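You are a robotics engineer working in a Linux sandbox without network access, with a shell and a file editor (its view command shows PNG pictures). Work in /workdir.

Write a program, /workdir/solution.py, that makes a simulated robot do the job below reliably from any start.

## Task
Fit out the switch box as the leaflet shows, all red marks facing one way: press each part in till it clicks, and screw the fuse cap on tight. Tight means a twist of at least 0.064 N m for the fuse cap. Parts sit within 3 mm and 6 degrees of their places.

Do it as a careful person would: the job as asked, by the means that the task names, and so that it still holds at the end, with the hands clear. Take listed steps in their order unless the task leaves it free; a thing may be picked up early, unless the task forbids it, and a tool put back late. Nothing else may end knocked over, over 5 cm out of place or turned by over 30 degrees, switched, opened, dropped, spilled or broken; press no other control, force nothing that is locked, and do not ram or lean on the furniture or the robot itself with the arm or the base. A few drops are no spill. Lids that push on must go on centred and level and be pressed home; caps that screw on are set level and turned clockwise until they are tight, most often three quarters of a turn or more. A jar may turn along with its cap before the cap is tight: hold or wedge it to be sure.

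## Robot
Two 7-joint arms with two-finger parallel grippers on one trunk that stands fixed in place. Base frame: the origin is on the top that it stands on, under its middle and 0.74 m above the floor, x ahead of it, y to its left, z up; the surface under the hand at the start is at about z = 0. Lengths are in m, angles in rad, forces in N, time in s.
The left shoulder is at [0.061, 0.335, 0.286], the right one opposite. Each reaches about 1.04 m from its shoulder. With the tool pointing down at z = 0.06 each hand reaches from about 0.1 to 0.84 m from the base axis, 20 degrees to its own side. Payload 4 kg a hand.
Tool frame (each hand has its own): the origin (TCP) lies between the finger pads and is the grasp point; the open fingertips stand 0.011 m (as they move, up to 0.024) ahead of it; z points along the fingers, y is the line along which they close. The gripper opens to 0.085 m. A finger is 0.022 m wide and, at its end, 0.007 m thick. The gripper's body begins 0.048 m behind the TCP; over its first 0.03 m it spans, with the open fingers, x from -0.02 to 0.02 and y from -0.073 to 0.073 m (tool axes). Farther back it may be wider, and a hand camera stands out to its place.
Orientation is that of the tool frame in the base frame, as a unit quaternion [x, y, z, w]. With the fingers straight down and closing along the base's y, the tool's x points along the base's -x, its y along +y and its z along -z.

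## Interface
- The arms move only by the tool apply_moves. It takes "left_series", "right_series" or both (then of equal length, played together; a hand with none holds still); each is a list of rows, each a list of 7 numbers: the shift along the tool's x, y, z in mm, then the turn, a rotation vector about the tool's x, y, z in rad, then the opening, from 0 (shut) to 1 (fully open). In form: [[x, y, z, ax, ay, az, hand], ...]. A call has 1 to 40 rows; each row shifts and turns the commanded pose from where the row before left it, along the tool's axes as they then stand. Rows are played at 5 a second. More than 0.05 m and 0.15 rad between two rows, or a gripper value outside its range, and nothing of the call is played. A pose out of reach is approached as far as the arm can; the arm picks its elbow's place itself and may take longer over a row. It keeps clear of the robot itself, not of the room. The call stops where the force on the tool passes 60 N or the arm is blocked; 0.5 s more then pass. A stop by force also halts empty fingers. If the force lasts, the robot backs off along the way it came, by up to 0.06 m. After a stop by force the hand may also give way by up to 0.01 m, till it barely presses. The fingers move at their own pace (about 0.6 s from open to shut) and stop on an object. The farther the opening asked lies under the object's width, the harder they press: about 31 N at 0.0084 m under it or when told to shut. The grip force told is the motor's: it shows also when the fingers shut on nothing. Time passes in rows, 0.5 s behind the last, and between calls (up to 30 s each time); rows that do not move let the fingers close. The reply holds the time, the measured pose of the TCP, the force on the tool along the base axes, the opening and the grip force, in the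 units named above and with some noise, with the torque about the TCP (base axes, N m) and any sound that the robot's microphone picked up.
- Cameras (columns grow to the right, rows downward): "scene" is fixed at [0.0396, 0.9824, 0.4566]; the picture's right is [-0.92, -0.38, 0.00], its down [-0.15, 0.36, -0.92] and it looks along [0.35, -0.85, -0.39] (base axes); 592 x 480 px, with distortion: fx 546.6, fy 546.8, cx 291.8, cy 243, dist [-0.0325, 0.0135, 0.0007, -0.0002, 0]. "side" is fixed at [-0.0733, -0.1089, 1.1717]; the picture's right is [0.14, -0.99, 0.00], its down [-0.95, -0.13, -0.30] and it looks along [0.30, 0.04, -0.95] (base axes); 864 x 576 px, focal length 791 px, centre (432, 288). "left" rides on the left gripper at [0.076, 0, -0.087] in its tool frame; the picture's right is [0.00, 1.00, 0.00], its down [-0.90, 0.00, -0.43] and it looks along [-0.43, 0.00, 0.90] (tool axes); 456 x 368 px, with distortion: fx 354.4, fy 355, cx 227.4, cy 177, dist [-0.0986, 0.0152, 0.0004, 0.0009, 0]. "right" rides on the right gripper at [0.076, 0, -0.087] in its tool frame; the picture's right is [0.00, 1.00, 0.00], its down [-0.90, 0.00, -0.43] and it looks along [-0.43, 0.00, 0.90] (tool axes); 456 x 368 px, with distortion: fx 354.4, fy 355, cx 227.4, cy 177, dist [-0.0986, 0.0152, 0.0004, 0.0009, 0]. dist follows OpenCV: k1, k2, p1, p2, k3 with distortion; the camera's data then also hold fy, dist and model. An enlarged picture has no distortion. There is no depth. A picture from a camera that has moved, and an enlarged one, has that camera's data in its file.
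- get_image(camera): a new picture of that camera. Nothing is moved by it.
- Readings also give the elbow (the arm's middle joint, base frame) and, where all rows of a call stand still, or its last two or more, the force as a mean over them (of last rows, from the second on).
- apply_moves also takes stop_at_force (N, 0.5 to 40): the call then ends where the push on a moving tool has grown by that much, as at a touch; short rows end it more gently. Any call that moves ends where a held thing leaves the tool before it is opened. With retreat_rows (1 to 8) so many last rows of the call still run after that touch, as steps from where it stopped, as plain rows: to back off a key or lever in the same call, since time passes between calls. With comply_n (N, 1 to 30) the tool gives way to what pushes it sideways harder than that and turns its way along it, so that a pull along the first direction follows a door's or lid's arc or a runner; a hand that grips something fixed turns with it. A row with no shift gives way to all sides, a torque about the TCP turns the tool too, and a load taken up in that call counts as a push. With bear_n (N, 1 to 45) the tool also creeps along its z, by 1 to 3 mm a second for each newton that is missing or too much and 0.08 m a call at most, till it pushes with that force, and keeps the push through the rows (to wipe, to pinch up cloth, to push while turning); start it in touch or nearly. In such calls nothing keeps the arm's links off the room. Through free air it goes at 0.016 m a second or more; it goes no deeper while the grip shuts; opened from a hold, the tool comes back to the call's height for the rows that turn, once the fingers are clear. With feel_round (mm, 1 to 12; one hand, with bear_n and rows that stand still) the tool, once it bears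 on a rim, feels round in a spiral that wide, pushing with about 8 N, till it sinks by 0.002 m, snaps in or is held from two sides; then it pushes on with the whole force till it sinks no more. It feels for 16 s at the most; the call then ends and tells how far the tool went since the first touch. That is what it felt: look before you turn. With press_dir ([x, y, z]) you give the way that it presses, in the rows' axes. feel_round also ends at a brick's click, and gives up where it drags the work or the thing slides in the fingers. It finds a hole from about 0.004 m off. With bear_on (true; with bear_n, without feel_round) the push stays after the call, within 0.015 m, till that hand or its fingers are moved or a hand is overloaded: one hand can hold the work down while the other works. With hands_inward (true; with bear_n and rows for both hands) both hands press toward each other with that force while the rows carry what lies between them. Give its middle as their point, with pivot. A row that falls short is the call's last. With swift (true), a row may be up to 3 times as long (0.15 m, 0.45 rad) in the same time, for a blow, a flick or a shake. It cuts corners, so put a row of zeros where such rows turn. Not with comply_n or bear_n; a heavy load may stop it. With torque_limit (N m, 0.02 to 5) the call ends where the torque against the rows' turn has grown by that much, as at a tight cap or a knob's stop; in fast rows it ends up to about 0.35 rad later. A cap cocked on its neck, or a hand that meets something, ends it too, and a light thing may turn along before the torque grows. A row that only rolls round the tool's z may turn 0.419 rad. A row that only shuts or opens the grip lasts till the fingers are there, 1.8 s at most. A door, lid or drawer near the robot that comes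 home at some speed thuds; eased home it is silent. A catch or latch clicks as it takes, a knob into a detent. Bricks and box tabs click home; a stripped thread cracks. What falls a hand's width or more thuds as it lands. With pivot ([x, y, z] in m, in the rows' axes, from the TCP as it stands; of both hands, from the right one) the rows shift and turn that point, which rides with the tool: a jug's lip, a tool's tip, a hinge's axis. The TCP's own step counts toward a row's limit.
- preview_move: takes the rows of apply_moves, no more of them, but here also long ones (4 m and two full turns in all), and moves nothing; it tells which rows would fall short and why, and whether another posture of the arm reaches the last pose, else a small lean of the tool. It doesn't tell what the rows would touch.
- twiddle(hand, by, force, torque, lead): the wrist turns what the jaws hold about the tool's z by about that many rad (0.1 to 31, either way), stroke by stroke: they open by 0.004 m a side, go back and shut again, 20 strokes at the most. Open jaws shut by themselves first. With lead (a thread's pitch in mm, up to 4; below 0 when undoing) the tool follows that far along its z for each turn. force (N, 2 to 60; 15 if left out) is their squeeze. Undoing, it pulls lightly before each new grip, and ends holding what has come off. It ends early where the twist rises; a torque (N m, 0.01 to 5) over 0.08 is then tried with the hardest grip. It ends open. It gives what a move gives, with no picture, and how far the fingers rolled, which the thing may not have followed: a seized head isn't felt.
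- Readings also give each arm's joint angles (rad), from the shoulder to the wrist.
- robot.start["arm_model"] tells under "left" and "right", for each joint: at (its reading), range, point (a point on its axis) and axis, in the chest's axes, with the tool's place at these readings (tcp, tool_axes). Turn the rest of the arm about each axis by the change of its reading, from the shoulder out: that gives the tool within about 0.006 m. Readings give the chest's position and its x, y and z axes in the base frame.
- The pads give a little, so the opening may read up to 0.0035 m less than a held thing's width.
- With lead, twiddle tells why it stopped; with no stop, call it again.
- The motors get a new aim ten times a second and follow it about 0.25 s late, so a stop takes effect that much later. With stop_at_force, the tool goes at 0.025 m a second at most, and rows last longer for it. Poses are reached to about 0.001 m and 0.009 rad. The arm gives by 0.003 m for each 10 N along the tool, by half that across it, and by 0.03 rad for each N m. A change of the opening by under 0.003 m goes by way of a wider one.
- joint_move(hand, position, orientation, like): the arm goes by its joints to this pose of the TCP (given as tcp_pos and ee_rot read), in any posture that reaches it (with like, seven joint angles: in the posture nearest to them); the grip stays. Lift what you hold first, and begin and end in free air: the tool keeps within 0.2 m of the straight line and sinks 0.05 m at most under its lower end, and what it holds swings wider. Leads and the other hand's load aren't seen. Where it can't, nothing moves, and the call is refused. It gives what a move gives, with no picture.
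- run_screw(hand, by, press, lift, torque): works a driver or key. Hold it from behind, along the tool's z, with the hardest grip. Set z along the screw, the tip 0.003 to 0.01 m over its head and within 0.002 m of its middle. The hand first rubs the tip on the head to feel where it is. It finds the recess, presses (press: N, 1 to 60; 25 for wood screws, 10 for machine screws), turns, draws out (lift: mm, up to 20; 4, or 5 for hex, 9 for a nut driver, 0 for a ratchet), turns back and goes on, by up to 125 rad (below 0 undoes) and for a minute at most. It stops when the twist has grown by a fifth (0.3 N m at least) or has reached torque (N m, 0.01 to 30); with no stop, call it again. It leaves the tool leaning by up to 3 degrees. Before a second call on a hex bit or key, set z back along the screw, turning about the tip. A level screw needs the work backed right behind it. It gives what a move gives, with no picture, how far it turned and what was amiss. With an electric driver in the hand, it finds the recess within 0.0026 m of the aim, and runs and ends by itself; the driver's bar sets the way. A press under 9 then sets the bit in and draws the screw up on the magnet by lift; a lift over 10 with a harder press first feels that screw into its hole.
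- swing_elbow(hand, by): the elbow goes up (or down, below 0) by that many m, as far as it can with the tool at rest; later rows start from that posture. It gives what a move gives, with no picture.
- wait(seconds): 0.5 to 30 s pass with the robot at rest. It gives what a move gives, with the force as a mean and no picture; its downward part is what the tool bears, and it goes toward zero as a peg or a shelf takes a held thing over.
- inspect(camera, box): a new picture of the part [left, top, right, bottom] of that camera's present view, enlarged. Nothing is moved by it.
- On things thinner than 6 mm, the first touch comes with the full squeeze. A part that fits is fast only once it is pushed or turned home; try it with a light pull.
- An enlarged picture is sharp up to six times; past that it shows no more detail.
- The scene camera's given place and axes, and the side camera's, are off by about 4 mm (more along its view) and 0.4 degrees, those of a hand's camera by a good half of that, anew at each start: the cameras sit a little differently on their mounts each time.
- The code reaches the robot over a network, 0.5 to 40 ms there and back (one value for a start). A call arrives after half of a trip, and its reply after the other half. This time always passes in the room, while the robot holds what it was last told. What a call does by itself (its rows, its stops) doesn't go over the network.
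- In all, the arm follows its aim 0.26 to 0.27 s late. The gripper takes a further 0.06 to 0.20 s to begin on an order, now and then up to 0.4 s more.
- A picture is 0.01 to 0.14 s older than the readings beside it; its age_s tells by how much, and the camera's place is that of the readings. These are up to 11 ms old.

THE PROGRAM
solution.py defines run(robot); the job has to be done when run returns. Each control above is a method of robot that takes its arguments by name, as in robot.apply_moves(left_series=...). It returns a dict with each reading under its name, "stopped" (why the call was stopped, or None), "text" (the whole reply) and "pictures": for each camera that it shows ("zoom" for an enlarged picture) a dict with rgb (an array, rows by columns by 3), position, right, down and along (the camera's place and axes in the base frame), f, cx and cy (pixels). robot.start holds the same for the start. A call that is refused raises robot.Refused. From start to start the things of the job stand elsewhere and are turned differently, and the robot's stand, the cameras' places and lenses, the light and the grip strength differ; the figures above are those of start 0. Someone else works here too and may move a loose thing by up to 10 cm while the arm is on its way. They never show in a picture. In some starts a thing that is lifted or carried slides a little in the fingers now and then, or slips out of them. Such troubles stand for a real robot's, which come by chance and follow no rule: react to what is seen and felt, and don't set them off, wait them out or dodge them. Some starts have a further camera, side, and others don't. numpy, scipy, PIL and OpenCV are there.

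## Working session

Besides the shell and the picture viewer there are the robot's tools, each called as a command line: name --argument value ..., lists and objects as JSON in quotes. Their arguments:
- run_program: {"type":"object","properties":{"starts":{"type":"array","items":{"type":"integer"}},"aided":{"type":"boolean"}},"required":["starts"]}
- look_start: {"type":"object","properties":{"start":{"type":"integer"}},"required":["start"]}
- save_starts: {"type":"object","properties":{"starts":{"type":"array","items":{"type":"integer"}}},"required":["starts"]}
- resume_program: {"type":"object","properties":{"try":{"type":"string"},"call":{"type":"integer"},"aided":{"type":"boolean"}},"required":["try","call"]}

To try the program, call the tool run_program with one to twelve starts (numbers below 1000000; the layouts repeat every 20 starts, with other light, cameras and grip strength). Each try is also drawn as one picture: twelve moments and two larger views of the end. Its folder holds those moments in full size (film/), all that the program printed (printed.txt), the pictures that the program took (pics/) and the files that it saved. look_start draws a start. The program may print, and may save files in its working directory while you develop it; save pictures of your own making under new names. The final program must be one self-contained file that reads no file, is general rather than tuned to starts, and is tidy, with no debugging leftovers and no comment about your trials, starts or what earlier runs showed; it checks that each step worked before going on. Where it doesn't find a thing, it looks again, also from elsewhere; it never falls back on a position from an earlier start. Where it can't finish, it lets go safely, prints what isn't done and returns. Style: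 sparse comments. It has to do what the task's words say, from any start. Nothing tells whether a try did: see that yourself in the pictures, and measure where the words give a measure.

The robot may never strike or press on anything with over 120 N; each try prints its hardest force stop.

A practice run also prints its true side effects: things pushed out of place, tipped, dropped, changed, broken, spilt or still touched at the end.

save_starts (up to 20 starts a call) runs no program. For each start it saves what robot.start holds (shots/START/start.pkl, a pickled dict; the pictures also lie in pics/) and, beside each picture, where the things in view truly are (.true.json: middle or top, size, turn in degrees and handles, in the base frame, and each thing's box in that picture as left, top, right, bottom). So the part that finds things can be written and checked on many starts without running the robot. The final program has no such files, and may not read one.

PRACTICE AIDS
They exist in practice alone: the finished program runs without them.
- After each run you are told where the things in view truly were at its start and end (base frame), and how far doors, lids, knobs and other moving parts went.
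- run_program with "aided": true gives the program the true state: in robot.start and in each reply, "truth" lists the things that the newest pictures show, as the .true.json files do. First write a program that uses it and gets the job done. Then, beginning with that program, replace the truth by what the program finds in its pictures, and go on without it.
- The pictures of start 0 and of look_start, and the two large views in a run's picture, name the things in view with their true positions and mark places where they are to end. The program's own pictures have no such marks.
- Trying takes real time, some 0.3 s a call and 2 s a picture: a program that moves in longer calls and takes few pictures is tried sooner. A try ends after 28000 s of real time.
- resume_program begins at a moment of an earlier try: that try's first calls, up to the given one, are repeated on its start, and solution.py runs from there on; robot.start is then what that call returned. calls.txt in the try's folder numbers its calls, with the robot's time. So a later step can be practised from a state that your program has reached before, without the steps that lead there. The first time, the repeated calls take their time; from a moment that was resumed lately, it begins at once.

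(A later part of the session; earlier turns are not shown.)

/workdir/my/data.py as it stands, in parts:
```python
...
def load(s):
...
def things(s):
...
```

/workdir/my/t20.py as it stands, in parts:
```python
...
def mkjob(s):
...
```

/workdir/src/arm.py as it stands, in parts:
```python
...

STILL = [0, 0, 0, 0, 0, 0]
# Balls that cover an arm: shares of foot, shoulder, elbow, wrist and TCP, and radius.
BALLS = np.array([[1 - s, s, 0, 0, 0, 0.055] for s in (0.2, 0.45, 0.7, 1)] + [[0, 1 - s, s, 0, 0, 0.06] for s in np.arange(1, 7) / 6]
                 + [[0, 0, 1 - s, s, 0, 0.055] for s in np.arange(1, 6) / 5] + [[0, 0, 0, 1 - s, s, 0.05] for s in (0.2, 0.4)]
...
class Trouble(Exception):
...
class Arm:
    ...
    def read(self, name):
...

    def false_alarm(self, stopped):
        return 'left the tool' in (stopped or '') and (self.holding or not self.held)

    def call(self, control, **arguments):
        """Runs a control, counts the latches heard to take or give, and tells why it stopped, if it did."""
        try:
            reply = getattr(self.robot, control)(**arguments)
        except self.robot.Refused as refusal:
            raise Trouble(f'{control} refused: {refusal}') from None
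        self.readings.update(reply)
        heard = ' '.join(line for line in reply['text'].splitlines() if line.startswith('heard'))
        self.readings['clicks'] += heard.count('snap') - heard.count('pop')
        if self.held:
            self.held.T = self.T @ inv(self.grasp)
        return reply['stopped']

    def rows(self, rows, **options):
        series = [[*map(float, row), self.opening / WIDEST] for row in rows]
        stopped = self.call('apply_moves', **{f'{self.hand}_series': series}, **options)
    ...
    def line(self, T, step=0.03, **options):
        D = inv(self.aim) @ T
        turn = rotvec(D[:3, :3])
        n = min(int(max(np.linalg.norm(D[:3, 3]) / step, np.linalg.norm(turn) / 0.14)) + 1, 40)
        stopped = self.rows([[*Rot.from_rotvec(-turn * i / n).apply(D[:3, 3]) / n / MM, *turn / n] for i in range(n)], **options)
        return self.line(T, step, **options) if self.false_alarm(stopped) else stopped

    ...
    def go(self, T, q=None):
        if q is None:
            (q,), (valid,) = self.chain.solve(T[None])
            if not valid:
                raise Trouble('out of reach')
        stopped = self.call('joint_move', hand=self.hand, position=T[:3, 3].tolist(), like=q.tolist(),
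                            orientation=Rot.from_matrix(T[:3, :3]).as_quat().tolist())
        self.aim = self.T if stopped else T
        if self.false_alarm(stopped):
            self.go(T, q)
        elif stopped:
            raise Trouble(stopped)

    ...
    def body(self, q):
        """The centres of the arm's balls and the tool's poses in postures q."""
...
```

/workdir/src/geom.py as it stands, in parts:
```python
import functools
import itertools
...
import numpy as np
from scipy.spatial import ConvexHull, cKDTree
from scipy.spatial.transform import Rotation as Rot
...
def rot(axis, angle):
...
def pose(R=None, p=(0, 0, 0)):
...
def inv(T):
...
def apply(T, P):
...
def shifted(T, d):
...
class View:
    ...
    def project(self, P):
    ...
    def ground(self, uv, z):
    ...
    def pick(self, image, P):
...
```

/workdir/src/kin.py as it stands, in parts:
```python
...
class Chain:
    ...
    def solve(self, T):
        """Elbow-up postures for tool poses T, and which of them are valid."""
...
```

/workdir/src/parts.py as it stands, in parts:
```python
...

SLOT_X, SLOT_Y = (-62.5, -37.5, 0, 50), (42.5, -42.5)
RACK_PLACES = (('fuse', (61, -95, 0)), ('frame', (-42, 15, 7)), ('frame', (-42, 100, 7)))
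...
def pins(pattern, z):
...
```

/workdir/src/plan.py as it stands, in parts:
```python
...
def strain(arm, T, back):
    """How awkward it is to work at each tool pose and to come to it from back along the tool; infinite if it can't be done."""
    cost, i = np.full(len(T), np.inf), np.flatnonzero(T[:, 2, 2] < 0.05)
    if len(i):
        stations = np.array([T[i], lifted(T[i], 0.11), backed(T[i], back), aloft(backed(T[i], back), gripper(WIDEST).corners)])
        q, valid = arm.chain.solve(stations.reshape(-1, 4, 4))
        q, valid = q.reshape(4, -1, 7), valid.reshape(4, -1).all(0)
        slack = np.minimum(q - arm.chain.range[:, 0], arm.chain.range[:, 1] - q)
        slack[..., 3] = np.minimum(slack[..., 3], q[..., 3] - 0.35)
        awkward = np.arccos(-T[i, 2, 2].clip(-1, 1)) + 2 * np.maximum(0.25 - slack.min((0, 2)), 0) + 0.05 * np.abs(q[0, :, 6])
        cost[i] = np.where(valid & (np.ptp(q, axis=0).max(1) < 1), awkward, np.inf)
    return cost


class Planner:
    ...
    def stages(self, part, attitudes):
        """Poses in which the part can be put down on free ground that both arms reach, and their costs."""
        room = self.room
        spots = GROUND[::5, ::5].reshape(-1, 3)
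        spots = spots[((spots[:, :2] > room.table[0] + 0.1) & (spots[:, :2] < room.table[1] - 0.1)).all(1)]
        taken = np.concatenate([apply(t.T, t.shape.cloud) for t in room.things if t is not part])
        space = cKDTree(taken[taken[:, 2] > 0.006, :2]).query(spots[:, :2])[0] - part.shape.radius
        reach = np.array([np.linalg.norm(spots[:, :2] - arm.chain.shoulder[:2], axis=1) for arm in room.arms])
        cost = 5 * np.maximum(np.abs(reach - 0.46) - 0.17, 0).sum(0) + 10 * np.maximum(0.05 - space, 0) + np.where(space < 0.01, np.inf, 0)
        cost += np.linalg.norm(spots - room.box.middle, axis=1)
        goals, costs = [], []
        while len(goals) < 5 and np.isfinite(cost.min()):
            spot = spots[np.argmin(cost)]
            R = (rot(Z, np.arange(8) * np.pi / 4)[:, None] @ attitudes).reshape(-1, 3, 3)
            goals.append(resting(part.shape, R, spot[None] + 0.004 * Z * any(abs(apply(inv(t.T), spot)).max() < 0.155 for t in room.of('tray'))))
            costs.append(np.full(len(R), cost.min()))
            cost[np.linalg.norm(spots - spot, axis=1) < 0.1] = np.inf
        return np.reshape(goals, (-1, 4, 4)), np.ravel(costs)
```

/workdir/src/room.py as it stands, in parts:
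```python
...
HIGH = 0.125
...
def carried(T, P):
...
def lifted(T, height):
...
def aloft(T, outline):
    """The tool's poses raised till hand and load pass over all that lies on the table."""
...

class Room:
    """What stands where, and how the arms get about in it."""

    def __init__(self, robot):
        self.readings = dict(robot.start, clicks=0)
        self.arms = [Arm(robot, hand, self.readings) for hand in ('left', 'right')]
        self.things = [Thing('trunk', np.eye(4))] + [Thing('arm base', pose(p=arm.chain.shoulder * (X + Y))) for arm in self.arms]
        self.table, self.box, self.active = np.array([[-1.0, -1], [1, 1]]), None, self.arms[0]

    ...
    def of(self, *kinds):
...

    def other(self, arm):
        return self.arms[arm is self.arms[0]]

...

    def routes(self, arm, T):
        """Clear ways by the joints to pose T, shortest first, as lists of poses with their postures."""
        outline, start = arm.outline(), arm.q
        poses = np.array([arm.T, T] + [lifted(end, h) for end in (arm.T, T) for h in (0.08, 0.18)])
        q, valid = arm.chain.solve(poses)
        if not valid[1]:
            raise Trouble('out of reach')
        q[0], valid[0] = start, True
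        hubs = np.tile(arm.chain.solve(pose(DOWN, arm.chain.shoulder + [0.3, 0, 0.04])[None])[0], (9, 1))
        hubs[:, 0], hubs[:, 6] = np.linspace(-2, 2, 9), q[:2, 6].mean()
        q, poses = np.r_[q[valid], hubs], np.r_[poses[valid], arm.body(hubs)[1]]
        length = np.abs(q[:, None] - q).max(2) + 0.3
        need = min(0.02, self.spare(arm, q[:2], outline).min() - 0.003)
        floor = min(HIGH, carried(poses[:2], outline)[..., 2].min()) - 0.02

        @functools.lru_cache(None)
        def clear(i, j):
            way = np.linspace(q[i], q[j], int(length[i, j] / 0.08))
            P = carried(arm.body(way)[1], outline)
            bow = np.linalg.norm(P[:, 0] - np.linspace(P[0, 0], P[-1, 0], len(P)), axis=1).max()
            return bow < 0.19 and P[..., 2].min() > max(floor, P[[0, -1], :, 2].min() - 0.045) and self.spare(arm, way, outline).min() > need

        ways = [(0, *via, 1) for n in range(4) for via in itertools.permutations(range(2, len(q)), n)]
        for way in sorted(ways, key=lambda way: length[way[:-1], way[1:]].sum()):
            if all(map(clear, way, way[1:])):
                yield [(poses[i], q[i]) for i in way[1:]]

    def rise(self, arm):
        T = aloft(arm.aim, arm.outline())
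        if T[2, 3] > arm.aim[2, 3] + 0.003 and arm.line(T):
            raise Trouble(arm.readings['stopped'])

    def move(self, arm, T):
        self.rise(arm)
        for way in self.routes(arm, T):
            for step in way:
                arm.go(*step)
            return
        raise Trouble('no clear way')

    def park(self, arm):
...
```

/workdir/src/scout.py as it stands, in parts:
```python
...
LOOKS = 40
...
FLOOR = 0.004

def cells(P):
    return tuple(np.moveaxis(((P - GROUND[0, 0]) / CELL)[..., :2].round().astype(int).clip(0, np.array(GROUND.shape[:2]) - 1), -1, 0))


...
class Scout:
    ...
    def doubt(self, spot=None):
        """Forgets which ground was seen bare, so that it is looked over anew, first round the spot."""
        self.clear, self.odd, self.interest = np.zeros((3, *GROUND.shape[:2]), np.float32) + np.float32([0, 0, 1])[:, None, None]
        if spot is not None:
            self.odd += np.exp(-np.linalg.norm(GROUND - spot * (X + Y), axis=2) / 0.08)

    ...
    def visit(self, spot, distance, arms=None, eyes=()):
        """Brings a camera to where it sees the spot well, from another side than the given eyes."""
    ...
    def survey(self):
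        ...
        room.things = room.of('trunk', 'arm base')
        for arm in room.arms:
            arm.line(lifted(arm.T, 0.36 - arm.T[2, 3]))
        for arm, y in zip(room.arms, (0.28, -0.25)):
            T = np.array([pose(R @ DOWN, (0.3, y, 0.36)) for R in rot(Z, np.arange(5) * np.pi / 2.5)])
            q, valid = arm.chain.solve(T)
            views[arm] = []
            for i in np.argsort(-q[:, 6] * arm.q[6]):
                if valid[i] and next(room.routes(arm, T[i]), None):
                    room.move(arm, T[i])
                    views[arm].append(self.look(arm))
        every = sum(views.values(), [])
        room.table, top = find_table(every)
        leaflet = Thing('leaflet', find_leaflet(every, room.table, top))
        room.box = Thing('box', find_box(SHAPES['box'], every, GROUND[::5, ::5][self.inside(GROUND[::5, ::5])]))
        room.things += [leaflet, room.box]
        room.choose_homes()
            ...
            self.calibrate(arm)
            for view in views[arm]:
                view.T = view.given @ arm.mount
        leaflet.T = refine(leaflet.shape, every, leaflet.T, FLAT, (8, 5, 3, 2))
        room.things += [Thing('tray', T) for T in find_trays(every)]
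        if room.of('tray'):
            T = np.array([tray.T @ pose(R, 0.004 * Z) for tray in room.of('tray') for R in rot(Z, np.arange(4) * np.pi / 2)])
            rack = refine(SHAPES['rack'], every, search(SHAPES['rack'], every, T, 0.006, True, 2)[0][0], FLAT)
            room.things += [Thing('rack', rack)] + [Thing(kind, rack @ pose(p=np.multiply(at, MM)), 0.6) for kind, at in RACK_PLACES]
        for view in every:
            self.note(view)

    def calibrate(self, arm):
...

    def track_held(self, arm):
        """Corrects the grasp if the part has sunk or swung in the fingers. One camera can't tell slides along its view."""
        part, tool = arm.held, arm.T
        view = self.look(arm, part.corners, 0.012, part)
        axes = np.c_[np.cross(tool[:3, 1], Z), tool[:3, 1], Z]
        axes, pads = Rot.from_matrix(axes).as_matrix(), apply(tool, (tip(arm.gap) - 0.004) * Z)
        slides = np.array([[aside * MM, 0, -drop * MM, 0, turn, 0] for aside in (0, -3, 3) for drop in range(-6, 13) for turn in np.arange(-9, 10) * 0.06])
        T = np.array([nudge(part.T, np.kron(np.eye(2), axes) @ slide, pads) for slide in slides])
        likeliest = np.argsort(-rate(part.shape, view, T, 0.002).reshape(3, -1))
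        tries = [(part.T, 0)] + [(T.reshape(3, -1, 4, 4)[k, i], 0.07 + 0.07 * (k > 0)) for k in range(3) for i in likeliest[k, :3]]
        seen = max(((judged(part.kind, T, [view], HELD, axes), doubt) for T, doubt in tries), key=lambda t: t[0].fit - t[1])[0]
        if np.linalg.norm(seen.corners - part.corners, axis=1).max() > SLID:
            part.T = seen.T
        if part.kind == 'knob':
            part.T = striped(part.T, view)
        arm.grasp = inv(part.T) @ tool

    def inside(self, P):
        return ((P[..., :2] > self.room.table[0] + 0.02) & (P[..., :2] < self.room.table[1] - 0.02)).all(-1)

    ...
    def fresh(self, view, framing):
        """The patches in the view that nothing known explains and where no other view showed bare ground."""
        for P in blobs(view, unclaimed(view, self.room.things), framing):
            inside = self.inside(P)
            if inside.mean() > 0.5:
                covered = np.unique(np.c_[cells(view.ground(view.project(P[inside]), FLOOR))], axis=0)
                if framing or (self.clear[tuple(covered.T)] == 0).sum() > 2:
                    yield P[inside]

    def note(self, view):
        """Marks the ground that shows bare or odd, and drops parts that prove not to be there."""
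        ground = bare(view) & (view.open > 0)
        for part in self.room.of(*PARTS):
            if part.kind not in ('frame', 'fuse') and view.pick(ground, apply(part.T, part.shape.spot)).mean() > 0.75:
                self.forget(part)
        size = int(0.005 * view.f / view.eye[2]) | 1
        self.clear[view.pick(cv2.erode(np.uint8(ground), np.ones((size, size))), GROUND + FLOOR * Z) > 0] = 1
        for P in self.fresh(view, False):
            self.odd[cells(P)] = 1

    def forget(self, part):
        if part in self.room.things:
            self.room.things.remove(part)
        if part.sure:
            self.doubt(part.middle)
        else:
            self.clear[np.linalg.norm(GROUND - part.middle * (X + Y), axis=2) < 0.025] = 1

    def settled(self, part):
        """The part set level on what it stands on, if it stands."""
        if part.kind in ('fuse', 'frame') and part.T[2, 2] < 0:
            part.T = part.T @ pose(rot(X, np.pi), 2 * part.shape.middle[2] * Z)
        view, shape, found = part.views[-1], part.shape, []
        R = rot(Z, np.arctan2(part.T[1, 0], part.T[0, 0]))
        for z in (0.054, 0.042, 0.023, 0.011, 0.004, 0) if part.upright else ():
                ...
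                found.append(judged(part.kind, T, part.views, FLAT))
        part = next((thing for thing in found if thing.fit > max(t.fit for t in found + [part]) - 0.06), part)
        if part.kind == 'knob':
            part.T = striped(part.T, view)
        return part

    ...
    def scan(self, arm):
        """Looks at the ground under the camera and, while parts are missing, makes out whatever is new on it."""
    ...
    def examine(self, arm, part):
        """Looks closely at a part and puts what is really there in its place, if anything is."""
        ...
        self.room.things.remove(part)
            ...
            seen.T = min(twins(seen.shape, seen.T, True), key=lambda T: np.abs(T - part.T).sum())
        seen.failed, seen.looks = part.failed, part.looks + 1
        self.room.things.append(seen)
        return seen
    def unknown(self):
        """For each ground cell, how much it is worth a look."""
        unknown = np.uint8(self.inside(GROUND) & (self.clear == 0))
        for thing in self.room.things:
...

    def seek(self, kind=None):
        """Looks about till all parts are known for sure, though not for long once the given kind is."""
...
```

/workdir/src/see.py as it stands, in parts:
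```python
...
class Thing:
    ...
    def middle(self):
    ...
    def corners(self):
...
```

```bash
cd /workdir && grep -h -E "seated" runs/022_start4[0-9]/log.txt | awk '{print $NF}' | sort -n | head -20 | tr '\n' ' '; echo; sed -n '/== fuse$/,$p' runs/022_start44/log.txt | cut -c1-200 | head -90
```

```text
0.52 0.54 0.55 0.60 0.60 0.61 0.61 0.62 0.62 0.62 0.62 0.63 0.63 0.63 0.65 0.65 0.66 0.66 0.66 0.66 
 402  674.7 == fuse
 402  674.7 plan direct left cost 1.0 lean 16 goal [302.6 -45.6  40.7]
 405  687.1 see fuse mid [ 257.9 -355.9   19.9] yaw -84.3 tilt 0.0 fit 0.86 v1 SURE
 405  687.1 examined fuse -> [ 0.4 -0.7  0. ] [-0.   0.  -0.2]
 409  692.1    apply l {'stop_at_force': 5} [ 259.8 -351.    48.9] F [0.1, 0.4, 0.1] gap 0.0264 
 411  694.5 pick True gap 6.3
 413  701.3 held [ 0. -0.  0.] [-0. -0.  0.] fit 0.82 0.83 0.84 stay [-0.   0.  -0.2] [0.1 0.1 0. ] true [-0.7  0.2  0.4] t0
 414  701.3 box [ 0.7  0.2 -0. ] [-0.   0.  -0.2] sup 0.72 4085
 416  702.7 held [0. 0. 0.] [-0.  0. -0.] fit 0.85 0.83 0.79 stay [-0.1  0.  -0.5] [0.1 0.2 0. ] true [-0.1 -0.1  0.6] t0
 417  702.7 box [-0.3 -0.   0.1] [ 0.  -0.   0.1] sup 0.74 2481
 418  703.8 over [-0.7  0.  22.6] [ 0.   0.2 -0.1]
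 419  707.9    apply l {'stop_at_force': 5} [305.8 -48.9  86.5] F [0.3, 0.7, -0.6] gap 0.0063 
 419  707.9 in True [0.2 0.2 0.9] [ 0.   0.2 -0.1]
 421  710.0 eased [-1.   0.  -0.6]
 425  712.9 seated True [-0.1 -0.  -0.3] [ 0. -0.  0.] fit 0.70
 425  712.9 done fuse clicks 10
 425  712.9 PRESS fuse
 428  717.5 box [ 0.  -0.3 -0.1] [ 0. -0.  0.] sup 0.68 3142
 430  722.6    apply l {'stop_at_force': 4} [302.5 -46.   91.7] F [-0.3, 0.6, 3.5] gap 0.0 
 431  724.2    apply l {'bear_n': 4} [302.6 -45.5  91.6] F [0.0, -0.7, 4.1] gap 0.0 
 432  725.1 == knob
 432  725.1 plan direct right cost 0.4 lean 0 goal [247.7  84.6  53.7]
 437  734.9 see knob mid [ 419.1 -360.1   12.3] yaw 71.0 tilt 0.0 fit 0.75 v1 
 437  734.9 see knob mid [ 420.1 -359.8   12.3] yaw 70.9 tilt 0.0 fit 0.73 v2 SURE
 437  734.9 examined knob -> [-0.4  0.1 -0. ] [ 0.  -0.   0.2]
 441  741.4    apply r {'stop_at_force': 5} [ 420.1 -359.7   32.8] F [-0.5, 0.8, 0.2] gap 0.0503 
 443  744.2 pick True gap 29.9
 445  748.2 held [-0.  0.  0.] [ 0. -0. -0.] fit 0.56 0.58 0.45 stay [0.1 0.1 1.9] [ 0.2  0.1 -0. ] true [-0.7  1.2  0.4] t0
 446  748.2 box [-0.6 -0.8 -0. ] [0.  0.  0.2] sup 0.66 3180
 448  749.7 held [-0.  0.  0.] [-0.  0. -0.] fit 0.54 0.55 0.51 stay [0.  0.1 1.7] [ 0.2  0.1 -0. ] true [-0.5  1.5  0.1] t0
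 449  749.7 box [ 0.6 -0.1 -0. ] [-0.  0. -0.] sup 0.62 1870
 450  750.8 over [-0.1  0.2 14.6] [ 0.4 -0.  -0.3]
 451  753.8    apply r {'stop_at_force': 5} [248.9  84.5  83. ] F [1.9, 2.0, 0.8] gap 0.0299 heard: snap, pop
 452  755.5    apply r {'bear_n': 18} [249.   84.7  82.4] F [-0.2, -3.0, 16.4] gap 0.0299 
 453  757.2    apply r {'bear_n': 25} [250.1  85.2  77.8] F [0.2, -4.3, 23.9] gap 0.0299 heard: snap
 453  757.2 in True [ 1.2 -1.3 -4.5] [-0.1 -0.2 -0.3]
 455  759.2 eased [-0.1 -1.9 20.4]
 459  762.8 seated True [0.5 0.3 0.2] [-0.   0.  -0.1] fit 0.72
 459  762.8 done knob clicks 11
 459  762.8 == fuse cap
 459  762.8 plan direct left cost 1.3 lean 0 goal [303.7 -45.3  57.6]
 464  777.0 see fuse cap mid [ 205.1 -156.6   14. ] yaw -1.1 tilt 0.0 fit 0.89 v1 SURE
 464  777.0 examined fuse cap -> [ 1.1 -0.9 -0. ] [-0.  0. -0.]
 468  782.7    apply l {'stop_at_force': 5} [ 204.9 -156.9   43. ] F [-1.4, 0.0, -0.2] gap 0.0422 
 470  786.6 pick True gap 20.9
 472  788.3 held [ 0.  0. -0.] [0. 0. 0.] fit 0.74 0.75 0.70 stay [-0.  -0.1  1.4] [-0.4 -0.2  0. ] true [-0.5  0.7  0.1] t0
 473  788.3 box [0.4 1.4 0. ] [-0.   0.  -0.2] sup 0.67 2923
 475  789.9 held [-0.  0. -0.] [-0. -0.  0.] fit 0.78 0.78 0.74 stay [-0.  -0.1  0.9] [-0.4 -0.2  0. ] true [-0.4  0.4 -0.1] t0
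 476  789.9 box [ 0.2 -0.1 -0. ] [-0.   0.  -0.1] sup 0.70 2182
 477  791.1 over [ 0.5 -0.5 12.8] [ 0.  -0.3  0.1]
 478  793.8    apply l {'stop_at_force': 5} [302.9 -45.7  96.4] F [1.1, -0.9, -0.7] gap 0.0209 
 479  795.5    apply l {'bear_n': 8} [302.8 -45.6  96.4] F [1.1, -0.1, 7.7] gap 0.0209 
 479  795.5 in True [ 0.1 -0.7 -0.1] [-0.1 -0.3  0.2]
 480  800.5    apply l {'bear_n': 4, 'torque_limit': 0.15} [301.1 -44.5  95.3] F [-1.2, -0.2, 5.9] gap 0.0209 
 483  836.7    twidd l  [302.9 -45.7  93.8] F [0.8, 0.6, 0.5] gap 0.032 fingers rolled: 6.301 / strokes: 3
 484  862.4    twidd l  [302.  -45.8  93.5] F [0.3, -0.6, 0.6] gap 0.032 fingers rolled: 2.88 / strokes: 3 / stopped: the twist at the wrist rose to the torque asked for
 487  864.5 seated True [-1.4 -0.6  0. ] [ 0.1 -0.1  0. ] fit 0.94
 487  864.5 done fuse cap clicks 11
 487  864.5 == adaptor
 487  864.5 plan direct right cost 0.8 lean 0 goal [235.2  36.9  38.1]
 492  875.0 see adaptor mid [ 297.7 -403.8   28. ] yaw 74.1 tilt 0.0 fit 0.75 v1 
 492  875.0 see adaptor mid [ 297.9 -403.9   28. ] yaw 74.0 tilt 0.0 fit 0.77 v2 SURE
 492  875.0 examined adaptor -> [-1.6  0.8  4. ] [-0.  -0.  -0.6]
 496  882.1    apply r {'stop_at_force': 5} [ 298.1 -403.4   54.7] F [-0.4, -0.2, 0.0] gap 0.0604 
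 498  884.8 pick True gap 39.9
 500  889.5 held [-0. -0.  0.] [ 0. -0.  0.] fit 0.60 0.60 0.52 stay [ 0.1 -0.6 -0.4] [-1.5  0.   0. ] true [-0.5  0.4  0.4] t0
 501  889.5 box [-0.5 -1.4  0.1] [ 0.  -0.   0.1] sup 0.70 3635
 503  891.4 held [-0. -0.  0.] [0. 0. 0.] fit 0.58 0.55 0.49 stay [ 0.1 -0.3  0.1] [-0.8  0.   0. ] true [ 0.1  0.9 -0. ] t0
 504  891.4 box [0.3 0.2 0.1] [0.  0.  0.1] sup 0.78 3153
 505  892.8 over [ 0.  -0.2 18.6] [-0.  -0.1 -0.2]
 506  896.1    apply r {'stop_at_force': 5} [236.5  36.2  94.1] F [-0.3, 0.5, 0.1] gap 0.0399 stopped in row 14 (right hand): the force on the tool changed by as much as was asked; the commanded pose 
 507  897.9    apply r {'bear_n': 18} [236.7  36.2  88.3] F [0.4, -4.8, 18.4] gap 0.0399 heard: snap
 507  897.9 in True [-0.1 -0.3 -0.7] [-0.   0.  -0.2]
 509  899.9 eased [-0.2 -3.6 14.3]
 513  903.5 seated True [-0.1  0.1 -0.4] [0. 0. 0.] fit 0.55
 513  903.5 done adaptor clicks 12
 513  903.5 == night lamp
 513  903.5 plan direct right cost 1.3 lean 16 goal [318.8  15.7  37.9]
 516  910.6 see night lamp mid [ 216.5 -395.6   34.5] yaw 98.6 tilt 0.0 fit 0.78 v1 SURE
 516  910.6 examined night lamp -> [ 0.7 -0.1 -0. ] [ 0.  -0.  -0.7]
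 520  916.2    apply r {'stop_at_force': 5} [ 221.3 -395.1   47.8] F [-0.1, -0.6, -0.1] gap 0.0602 
 522  918.9 pick True gap 39.9
 524  923.0 held [-0.  0.  0.] [0. 0. 0.] fit 0.68 0.68 0.64 stay [0.1 0.2 0.9] [0.4 0.  0. ] true [ 0.3  0.9 -0.3] t0
 525  923.0 box [-0.2  0.5  0.1] [ 0. -0.  0.] sup 0.70 4118
 527  924.9 held [0. 0. 0.] [0. 0. 0.] fit 0.74 0.68 0.68 stay [0.1 0.1 0.9] [0.2 0.  0. ] true [-0.3  0.1  0.5] t1
 528  924.9 box [-0.1  0.2  0. ] [-0.  -0.   0.1] sup 0.72 2509
 529  926.5 over [-0.2  0.5 18.9] [ 0.1  0.2 -0.2]
 530  929.7    apply r {'stop_at_force': 5} [322.9  14.4  87.6] F [0.4, 0.0, -0.4] gap 0.0399 stopped in row 13 (right hand): the force on the tool changed by as much as was asked; the commanded pose 
 531  931.4    apply r {'bear_n': 18} [322.6  14.7  81.8] F [-4.9, -4.2, 17.4] gap 0.0399 heard: snap
 531  931.4 in True [0.  0.3 0. ] [ 0.1  0.2 -0.2]
```

```bash
cd /workdir && cp -r src my/src_v4_before && python3 - <<'E'
import re
def sub(path, old, new, count=1):
    s=open(path).read()
    assert s.count(old)>=1, (path, old)
    open(path,'w').write(s.replace(old,new) if count==0 else s.replace(old,new,count))
def between(path, a, b, new):
    s=open(path).read(); i=s.index(a); j=s.index(b,i) if b else len(s)
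    open(path,'w').write(s[:i]+new+s[j:])

sub('src/parts.py','(42.5, -42.5)','(42, -42)')
sub('src/geom.py','from scipy.spatial import ConvexHull','from scipy.sparse.csgraph import dijkstra\nfrom scipy.spatial import ConvexHull')
sub('src/geom.py','import functools','import contextlib\nimport functools')

# arm
sub('src/arm.py','''            self.held.T = self.T @ inv(self.grasp)
        return''','''            self.held.T = self.T @ inv(self.grasp)
            if not self.holding:
                self.aim = self.T
                raise Trouble(f'the {self.held.kind} slipped out of the fingers')
        return''')
between('src/arm.py','    def false_alarm','    def call','')
sub('src/arm.py',"return self.line(T, step, **options) if self.false_alarm(stopped) else stopped","return self.line(T, step, **options) if SLIP_ALARM in (stopped or '') else stopped")
sub('src/arm.py',"if self.false_alarm(stopped):","if SLIP_ALARM in (stopped or ''):")
sub('src/arm.py',"STILL = [0, 0, 0, 0, 0, 0]\n","STILL = [0, 0, 0, 0, 0, 0]\nSLIP_ALARM = 'left the tool'\n")

# room
between('src/room.py','    def routes','    def rise','''    def passable(self, arm, a, b, outline, leeway):
        """Whether the straight way between two postures is clear, or at least not much tighter than its ends."""
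        way = np.linspace(a, b, int(np.abs(b - a).max() / 0.08) + 3)
        P = carried(arm.body(way)[1], outline)
        bow, low = np.linalg.norm(P[:, 0] - np.linspace(P[0, 0], P[-1, 0], len(P)), axis=1).max(), P[..., 2].min(1)
        if bow > 0.19 or low.min() < max(min(HIGH, low[0], low[-1]) - 0.02, min(low[0], low[-1]) - 0.045):
            return False
        spare = self.spare(arm, way, outline)
        return spare.min() > min(0.02, spare[0] - leeway, spare[-1] - leeway)

    def route(self, arm, T):
        """A short clear way by the joints to pose T, as poses with their postures; None if none is found."""
        chain, outline, rng = arm.chain, arm.outline(), np.random.default_rng(0)
        ends = np.array([arm.T, T] + [lifted(end, h) for end in (arm.T, T) for h in (0.08, 0.18)])
        known, valid = chain.solve(ends)
        if not valid[1]:
            return None
        known[0], valid[0] = arm.q, True
        hubs = np.tile(chain.solve(pose(DOWN, chain.shoulder + [0.3, 0, 0.04])[None])[0], (9, 1))
        hubs[:, 0], hubs[:, 6] = np.linspace(-2, 2, 9), known[:2, 6].mean()
        for count, leeway in ((0, 0.003), (100, 0.003), (300, 0.012)):
            mixed = rng.dirichlet([1, 1, 1], count) @ [*known[:2], hubs[4]] + rng.normal(0, [0.5, 0.3, 0, 0.3, 0.1, 0.3, 0.2], (count, 7))
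            q = np.r_[known[valid], hubs, mixed.clip(*(chain.range + [0.1, -0.1]).T)]
            poses = np.r_[ends[valid], arm.body(q[valid.sum():])[1]]
            keep = (self.spare(arm, q, outline) > 0.02) & (carried(poses, outline)[..., 2].min(1) > HIGH - 0.001)
            keep[:valid.sum()] = True
            q, poses = q[keep], poses[keep]
            way = shortest(np.abs(q[:, None] - q).max(2) + 0.3, lambda i, j: self.passable(arm, q[i], q[j], outline, leeway))
            if way:
                return [(poses[i], q[i]) for i in way[1:]]

''')
sub('src/room.py','''        for way in self.routes(arm, T):
            for step in way:
                arm.go(*step)
            return
        raise Trouble('no clear way')
''','''        way = self.route(arm, T)
        if not way:
            raise Trouble('no clear way')
        for step in way:
            arm.go(*step)
''')
sub('src/room.py','class Room:','''def shortest(length, passable):
    """The shortest way from node 0 to node 1 by passable edges, which are only checked as needed."""
    passable = functools.lru_cache(None)(passable)
    for _ in range(400):
        way, before = [0], dijkstra(length, indices=1, return_predecessors=True)[1]
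        while before[way[-1]] >= 0:
            way.append(before[way[-1]])
        blocked = next((edge for edge in zip(way, way[1:]) if not passable(*edge)), None)
        if not blocked:
            return way if way[-1] == 1 else None
        length[blocked] = length[blocked[::-1]] = np.inf


class Room:''')
sub('src/scout.py','next(room.routes(arm, T[i]), None)','room.route(arm, T[i])')

# plan
sub('src/plan.py','''    cost, i = np.full(len(T), np.inf), np.flatnonzero(T[:, 2, 2] < 0.05)
    if len(i):
''','''    cost, downward = np.full(len(T), np.inf), np.flatnonzero(T[:, 2, 2] < 0.05)
    for i in np.array_split(downward, len(downward) // 4000 + 1) if len(downward) else ():
''')
E
cat > my/t40.py <<'E'
# routes between random working poses on the true layouts
import sys,time
from t20 import *
rng=np.random.default_rng(1)
for s in map(int,sys.argv[1:]):
    job=mkjob(s); room=job.room; res=[]; ts=[]
    for arm in room.arms:
        def setq(q):
            T=arm.body(q[None])[1][0]; room.readings[arm.hand+'_joint angles']=q; room.readings[arm.hand+'_tcp_pos']=T[:3,3]; room.readings[arm.hand+'_ee_rot']=Rot.from_matrix(T[:3,:3]).as_quat()
        n=0
        while n<20:
            T=pose(rot(Z,rng.uniform(0,6.3))@rot(Y,rng.choice([0,0.25,0.8,1.3])*rng.choice([-1,1]))@DOWN,[rng.uniform(0.05,0.65),rng.uniform(-0.6,0.6),0.1])
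            T=aloft(T,arm.outline()); q,ok=arm.chain.solve(T[None])
            if not ok[0] or room.spare(arm,q,arm.outline())[0]<0.01: continue
            n+=1
            setq(q[0]); t0=time.time(); w=room.route(arm,arm.home[0]); ts.append(time.time()-t0); res.append(len(w) if w else 0)
            if not w: print('  none',arm.hand,T[:3,3].round(2),q[0].round(2),room.spare(arm,q,arm.outline())[0].round(3))
    print(s,np.bincount(res),'time %.2f max %.1f'%(np.mean(ts),max(ts)),flush=True)
E
cd my && export OMP_NUM_THREADS=1 OPENBLAS_NUM_THREADS=1 && head -20 data.py && python3 -c "
import pickle; print(sorted(pickle.load(open('big.pkl','rb'))))"
```

```text
from dev import *
SETS=[20,21,22,23,25,27,31,33,35,37,38,39]
def load(s):
    d=pickle.load(open(f'/workdir/runs/019_start{s}/survey.pkl','rb'))
    F=sorted(glob.glob(f'/workdir/runs/019_start{s}/pics/*_zoom.png')); assert len(F)==10*len(d['log'])
    for i,l in enumerate(d['log']):
        for j,p in enumerate(l['pics']): p['rgb']=cv2.imread(F[10*i+j])[:,:,::-1].copy()
    return d
def K(p): return np.array([[p['f'],0,p['cx']-0.5],[0,p['f'],p['cy']-0.5],[0,0,1]])
def R(p): return np.c_[p['right'],p['down'],p['along']]
KIND={'cartridge fuse':'fuse','switch box':'box','pilot lamp module':'pilot lamp','narrow switch module':'narrow switch','three-pin socket module':'three-pin socket','fan regulator module':'fan regulator','fuse holder module':'fuse holder','two-pin socket module':'two-pin socket','wide switch module':'wide switch','trim frame':'frame','regulator knob':'knob','fuse cap':'fuse cap','three-pin adaptor':'adaptor','plug-in night lamp':'night lamp'}
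def things(s):
    out=[]
    for t in truth(s%20):
        if t['name'] in KIND:
            T=ptruth(t)
            if t['name']=='switch box': T=T@pose(p=[0,-0.008,0])
            out.append((KIND[t['name']],T,t))
    return out
def hires(l,k=3):
[20, 21, 22, 23, 25, 27, 31, 33, 35, 37, 38, 39]
```

```bash
cd /workdir/my && export OMP_NUM_THREADS=1 OPENBLAS_NUM_THREADS=1 && timeout 550 python3 t40.py 20 22 23 25 27 31 2>&1 | tail -50
```

```text
20 [ 0 29 10  1] time 0.02 max 0.1
22 [ 0 27 13] time 0.02 max 0.2
23 [ 0 27 13] time 0.02 max 0.1
25 [ 0 23 17] time 0.02 max 0.0
27 [ 0 30  8  2] time 0.02 max 0.1
31 [ 0 27 13] time 0.02 max 0.0
```

```bash
cd /workdir && cat > my/ed.py <<'E'
def sub(path, old, new):
    path='/workdir/'+path; s=open(path).read()
    assert s.count(old)==1, (path, s.count(old), old)
    open(path,'w').write(s.replace(old,new))
def between(path, a, b, new):
    path='/workdir/'+path; s=open(path).read(); i=s.index(a); j=s.index(b,i) if b else len(s)
    open(path,'w').write(s[:i]+new+s[j:])
E
cd my && python3 - <<'E'
from ed import *
S='src/scout.py'
between(S,'HELD = ','\n\ndef cells','''# Heights at which ground must be seen free to count as bare: some parts stand on thin pins.
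LEVELS = (0.004, 0.022)
''')
between(S,'    def track_held','    def inside','')
sub(S,'''        self.clear, self.odd, self.interest = np.zeros((3, *GROUND.shape[:2]), np.float32) + np.float32([0, 0, 1])[:, None, None]
''','''        self.clear = np.zeros((*GROUND.shape[:2], len(LEVELS)), bool)
        self.odd, self.interest = np.zeros(GROUND.shape[:2], np.float32), np.ones(GROUND.shape[:2], np.float32)
''')
sub(S,'''            room.things += [Thing('rack', rack)] + [Thing(kind, rack @ pose(p=np.multiply(at, MM)), 0.6) for kind, at in RACK_PLACES]
        for view in every:
            self.note(view)
''','''            room.things.append(Thing('rack', rack))
        self.expect()
        for view in every:
            self.note(view)

    def expect(self):
        """Supposes missing parts that are hard to spot to be at their places on the rack."""
        for rack, (kind, at) in itertools.product(self.room.of('rack'), RACK_PLACES):
            guess = Thing(kind, rack.T @ pose(p=np.multiply(at, MM)), 0.6)
            if kind in self.missing() and all(np.linalg.norm(part.middle - guess.middle) > 0.03 for part in self.room.of(kind)):
                self.room.things.append(guess)
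''')
sub(S,'''                covered = np.unique(np.c_[cells(view.ground(view.project(P[inside]), FLOOR))], axis=0)
                if framing or (self.clear[tuple(covered.T)] == 0).sum() > 2:
''','''                covered = [np.unique(np.c_[cells(view.ground(view.project(P[inside]), z))], axis=0) for z in LEVELS]
                if framing or any((~self.clear[(*covered[k].T, k)]).sum() > 2 for k in range(len(LEVELS))):
''')
sub(S,'''        self.clear[view.pick(cv2.erode(np.uint8(ground), np.ones((size, size))), GROUND + FLOOR * Z) > 0] = 1
''','''        self.clear |= view.pick(cv2.erode(np.uint8(ground), np.ones((size, size))), GROUND[:, :, None] + np.outer(LEVELS, Z)) > 0
''')
sub(S,"< 0.025] = 1","< 0.025] = True")
sub(S,"(self.clear == 0))","~self.clear.all(2))")
sub(S,'''        part = next((thing for thing in found if thing.fit > max(t.fit for t in found + [part]) - 0.06), part)
''','''        low = part.corners[:, 2].min() - self.room.floor(part.middle)
        if not found and len(part.views) == 1 and abs(low) < 0.008:
            part.T = shifted(part.T, view.ground(view.project(part.middle), part.middle[2] - low) - part.middle)
        part = next((thing for thing in found if thing.fit > max(t.fit for t in found + [part] * int(low > 0)) - 0.06), part)
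''')
sub(S,'''        seen.failed, seen.looks = part.failed, part.looks + 1
''','''            seen.sure |= part.sure and seen.fit > 0.8
        seen.failed, seen.looks = part.failed, part.looks
''')
between(S,'    def seek',None,'''    def look_on(self):
        """Takes the most telling look: at a doubtful part, else at odd or unseen ground. If none is left, doubts all."""
        room, missing, unknown = self.room, self.missing(), self.unknown()
        odd, unseen = (cv2.GaussianBlur(m, (0, 0), 6) * 72 * np.pi for m in (unknown * self.odd, unknown))
        unsure = [part for part in room.of(*PARTS) if not part.sure and part.looks < 4]
        part = max(unsure, key=lambda part: part.fit + 0.2 * (part.kind in missing), default=None)
        if part and (odd.max() < 5 or part.kind in missing):
            part.looks += 1
            arm = self.visit(part.middle, 0.3 if part.kind == 'frame' else 0.25, eyes=[view.eye for view in part.views])
            self.examine(arm, part)
            self.scan(arm)
        elif unseen.max() > 5:
            spot = GROUND.reshape(-1, 3)[np.argmax(odd if odd.max() >= 5 else unseen)]
            self.interest[np.linalg.norm(GROUND - spot, axis=2) < 0.06] *= 0.3
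            self.scan(self.visit(np.r_[spot[:2].clip(*room.table + [[0.12], [-0.12]]), 0], 0.34))
        else:
            room.things = [thing for thing in room.things if thing.sure]
            for part in room.of(*PARTS):
                part.sure, part.looks = False, 0
            self.doubt()
            self.expect()

    def seek(self, kind=None):
        """Looks about till all parts are known for sure, though not for long once the given kind is."""
        for look in range(LOOKS):
            if not self.missing():
                self.room.things = [thing for thing in self.room.things if thing.sure]
            if not self.missing() or look > 8 and any(part.sure for part in self.room.of(kind)):
                return
            with contextlib.suppress(Trouble):
                self.look_on()
''')
sub('src/room.py','    def other(self, arm):','''    def floor(self, p):
        return 0.004 * any(np.abs(apply(inv(tray.T), p)).max() < 0.155 for tray in self.of('tray'))

    def other(self, arm):''')
sub('src/plan.py',"spot[None] + 0.004 * Z * any(abs(apply(inv(t.T), spot)).max() < 0.155 for t in room.of('tray'))","spot[None] + room.floor(spot) * Z")
E
sed -n '/def settled/,/def make_out/p;/def examine/,/def unknown/p' ../src/scout.py
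```

```text
    def settled(self, part):
        """The part set level on what it stands on, if it stands."""
        if part.kind in ('fuse', 'frame') and part.T[2, 2] < 0:
            part.T = part.T @ pose(rot(X, np.pi), 2 * part.shape.middle[2] * Z)
        view, shape, found = part.views[-1], part.shape, []
        R = rot(Z, np.arctan2(part.T[1, 0], part.T[0, 0]))
        for z in (0.054, 0.042, 0.023, 0.011, 0.004, 0) if part.upright else ():
            T = pose(R, view.ground(view.project(part.middle), z + shape.middle[2]) - R @ shape.middle)
            foot = apply(T, shape.cloud[shape.cloud[:, 2] < MM])
            borne = any(((t.distance(foot - MM * Z) < 0) & (t.distance(foot + MM * Z) > 0)).any() for t in self.room.of('tray', 'rack', 'box'))
            if abs(z - part.T[2, 3]) < 0.012 and (borne or z == 0):
                found.append(judged(part.kind, T, part.views, FLAT))
        low = part.corners[:, 2].min() - self.room.floor(part.middle)
        if not found and len(part.views) == 1 and abs(low) < 0.008:
            part.T = shifted(part.T, view.ground(view.project(part.middle), part.middle[2] - low) - part.middle)
        part = next((thing for thing in found if thing.fit > max(t.fit for t in found + [part] * int(low > 0)) - 0.06), part)
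        if part.kind == 'knob':
            part.T = striped(part.T, view)
        return part

    def make_out(self, views, P, kinds, earlier=()):
    def examine(self, arm, part):
        """Looks closely at a part and puts what is really there in its place, if anything is."""
        view, framing = self.look(arm, part.corners, 0.02, part), part.kind == 'frame'
        self.room.things.remove(part)
        P = apply(part.T, part.shape.spot) if framing else around(part.middle, 0.015)
        seen = self.make_out([view], P, self.kinds(framing), [part])
        if not seen.sure and part.views:
            both = self.make_out(part.views[-2:] + [view], P, self.kinds(framing), [part, seen])
            if both.fit > min(seen.fit - 0.1, 0.62) and verdict(both.shape, [view], both.T)[0] > 0.5:
                seen = both
        if seen.fit < 0.52:
            self.forget(part)
            return None
        if seen.kind == part.kind:
            seen.T = min(twins(seen.shape, seen.T, True), key=lambda T: np.abs(T - part.T).sum())
            seen.sure |= part.sure and seen.fit > 0.8
        seen.failed, seen.looks = part.failed, part.looks
        self.room.things.append(seen)
        return seen

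    def unknown(self):
```

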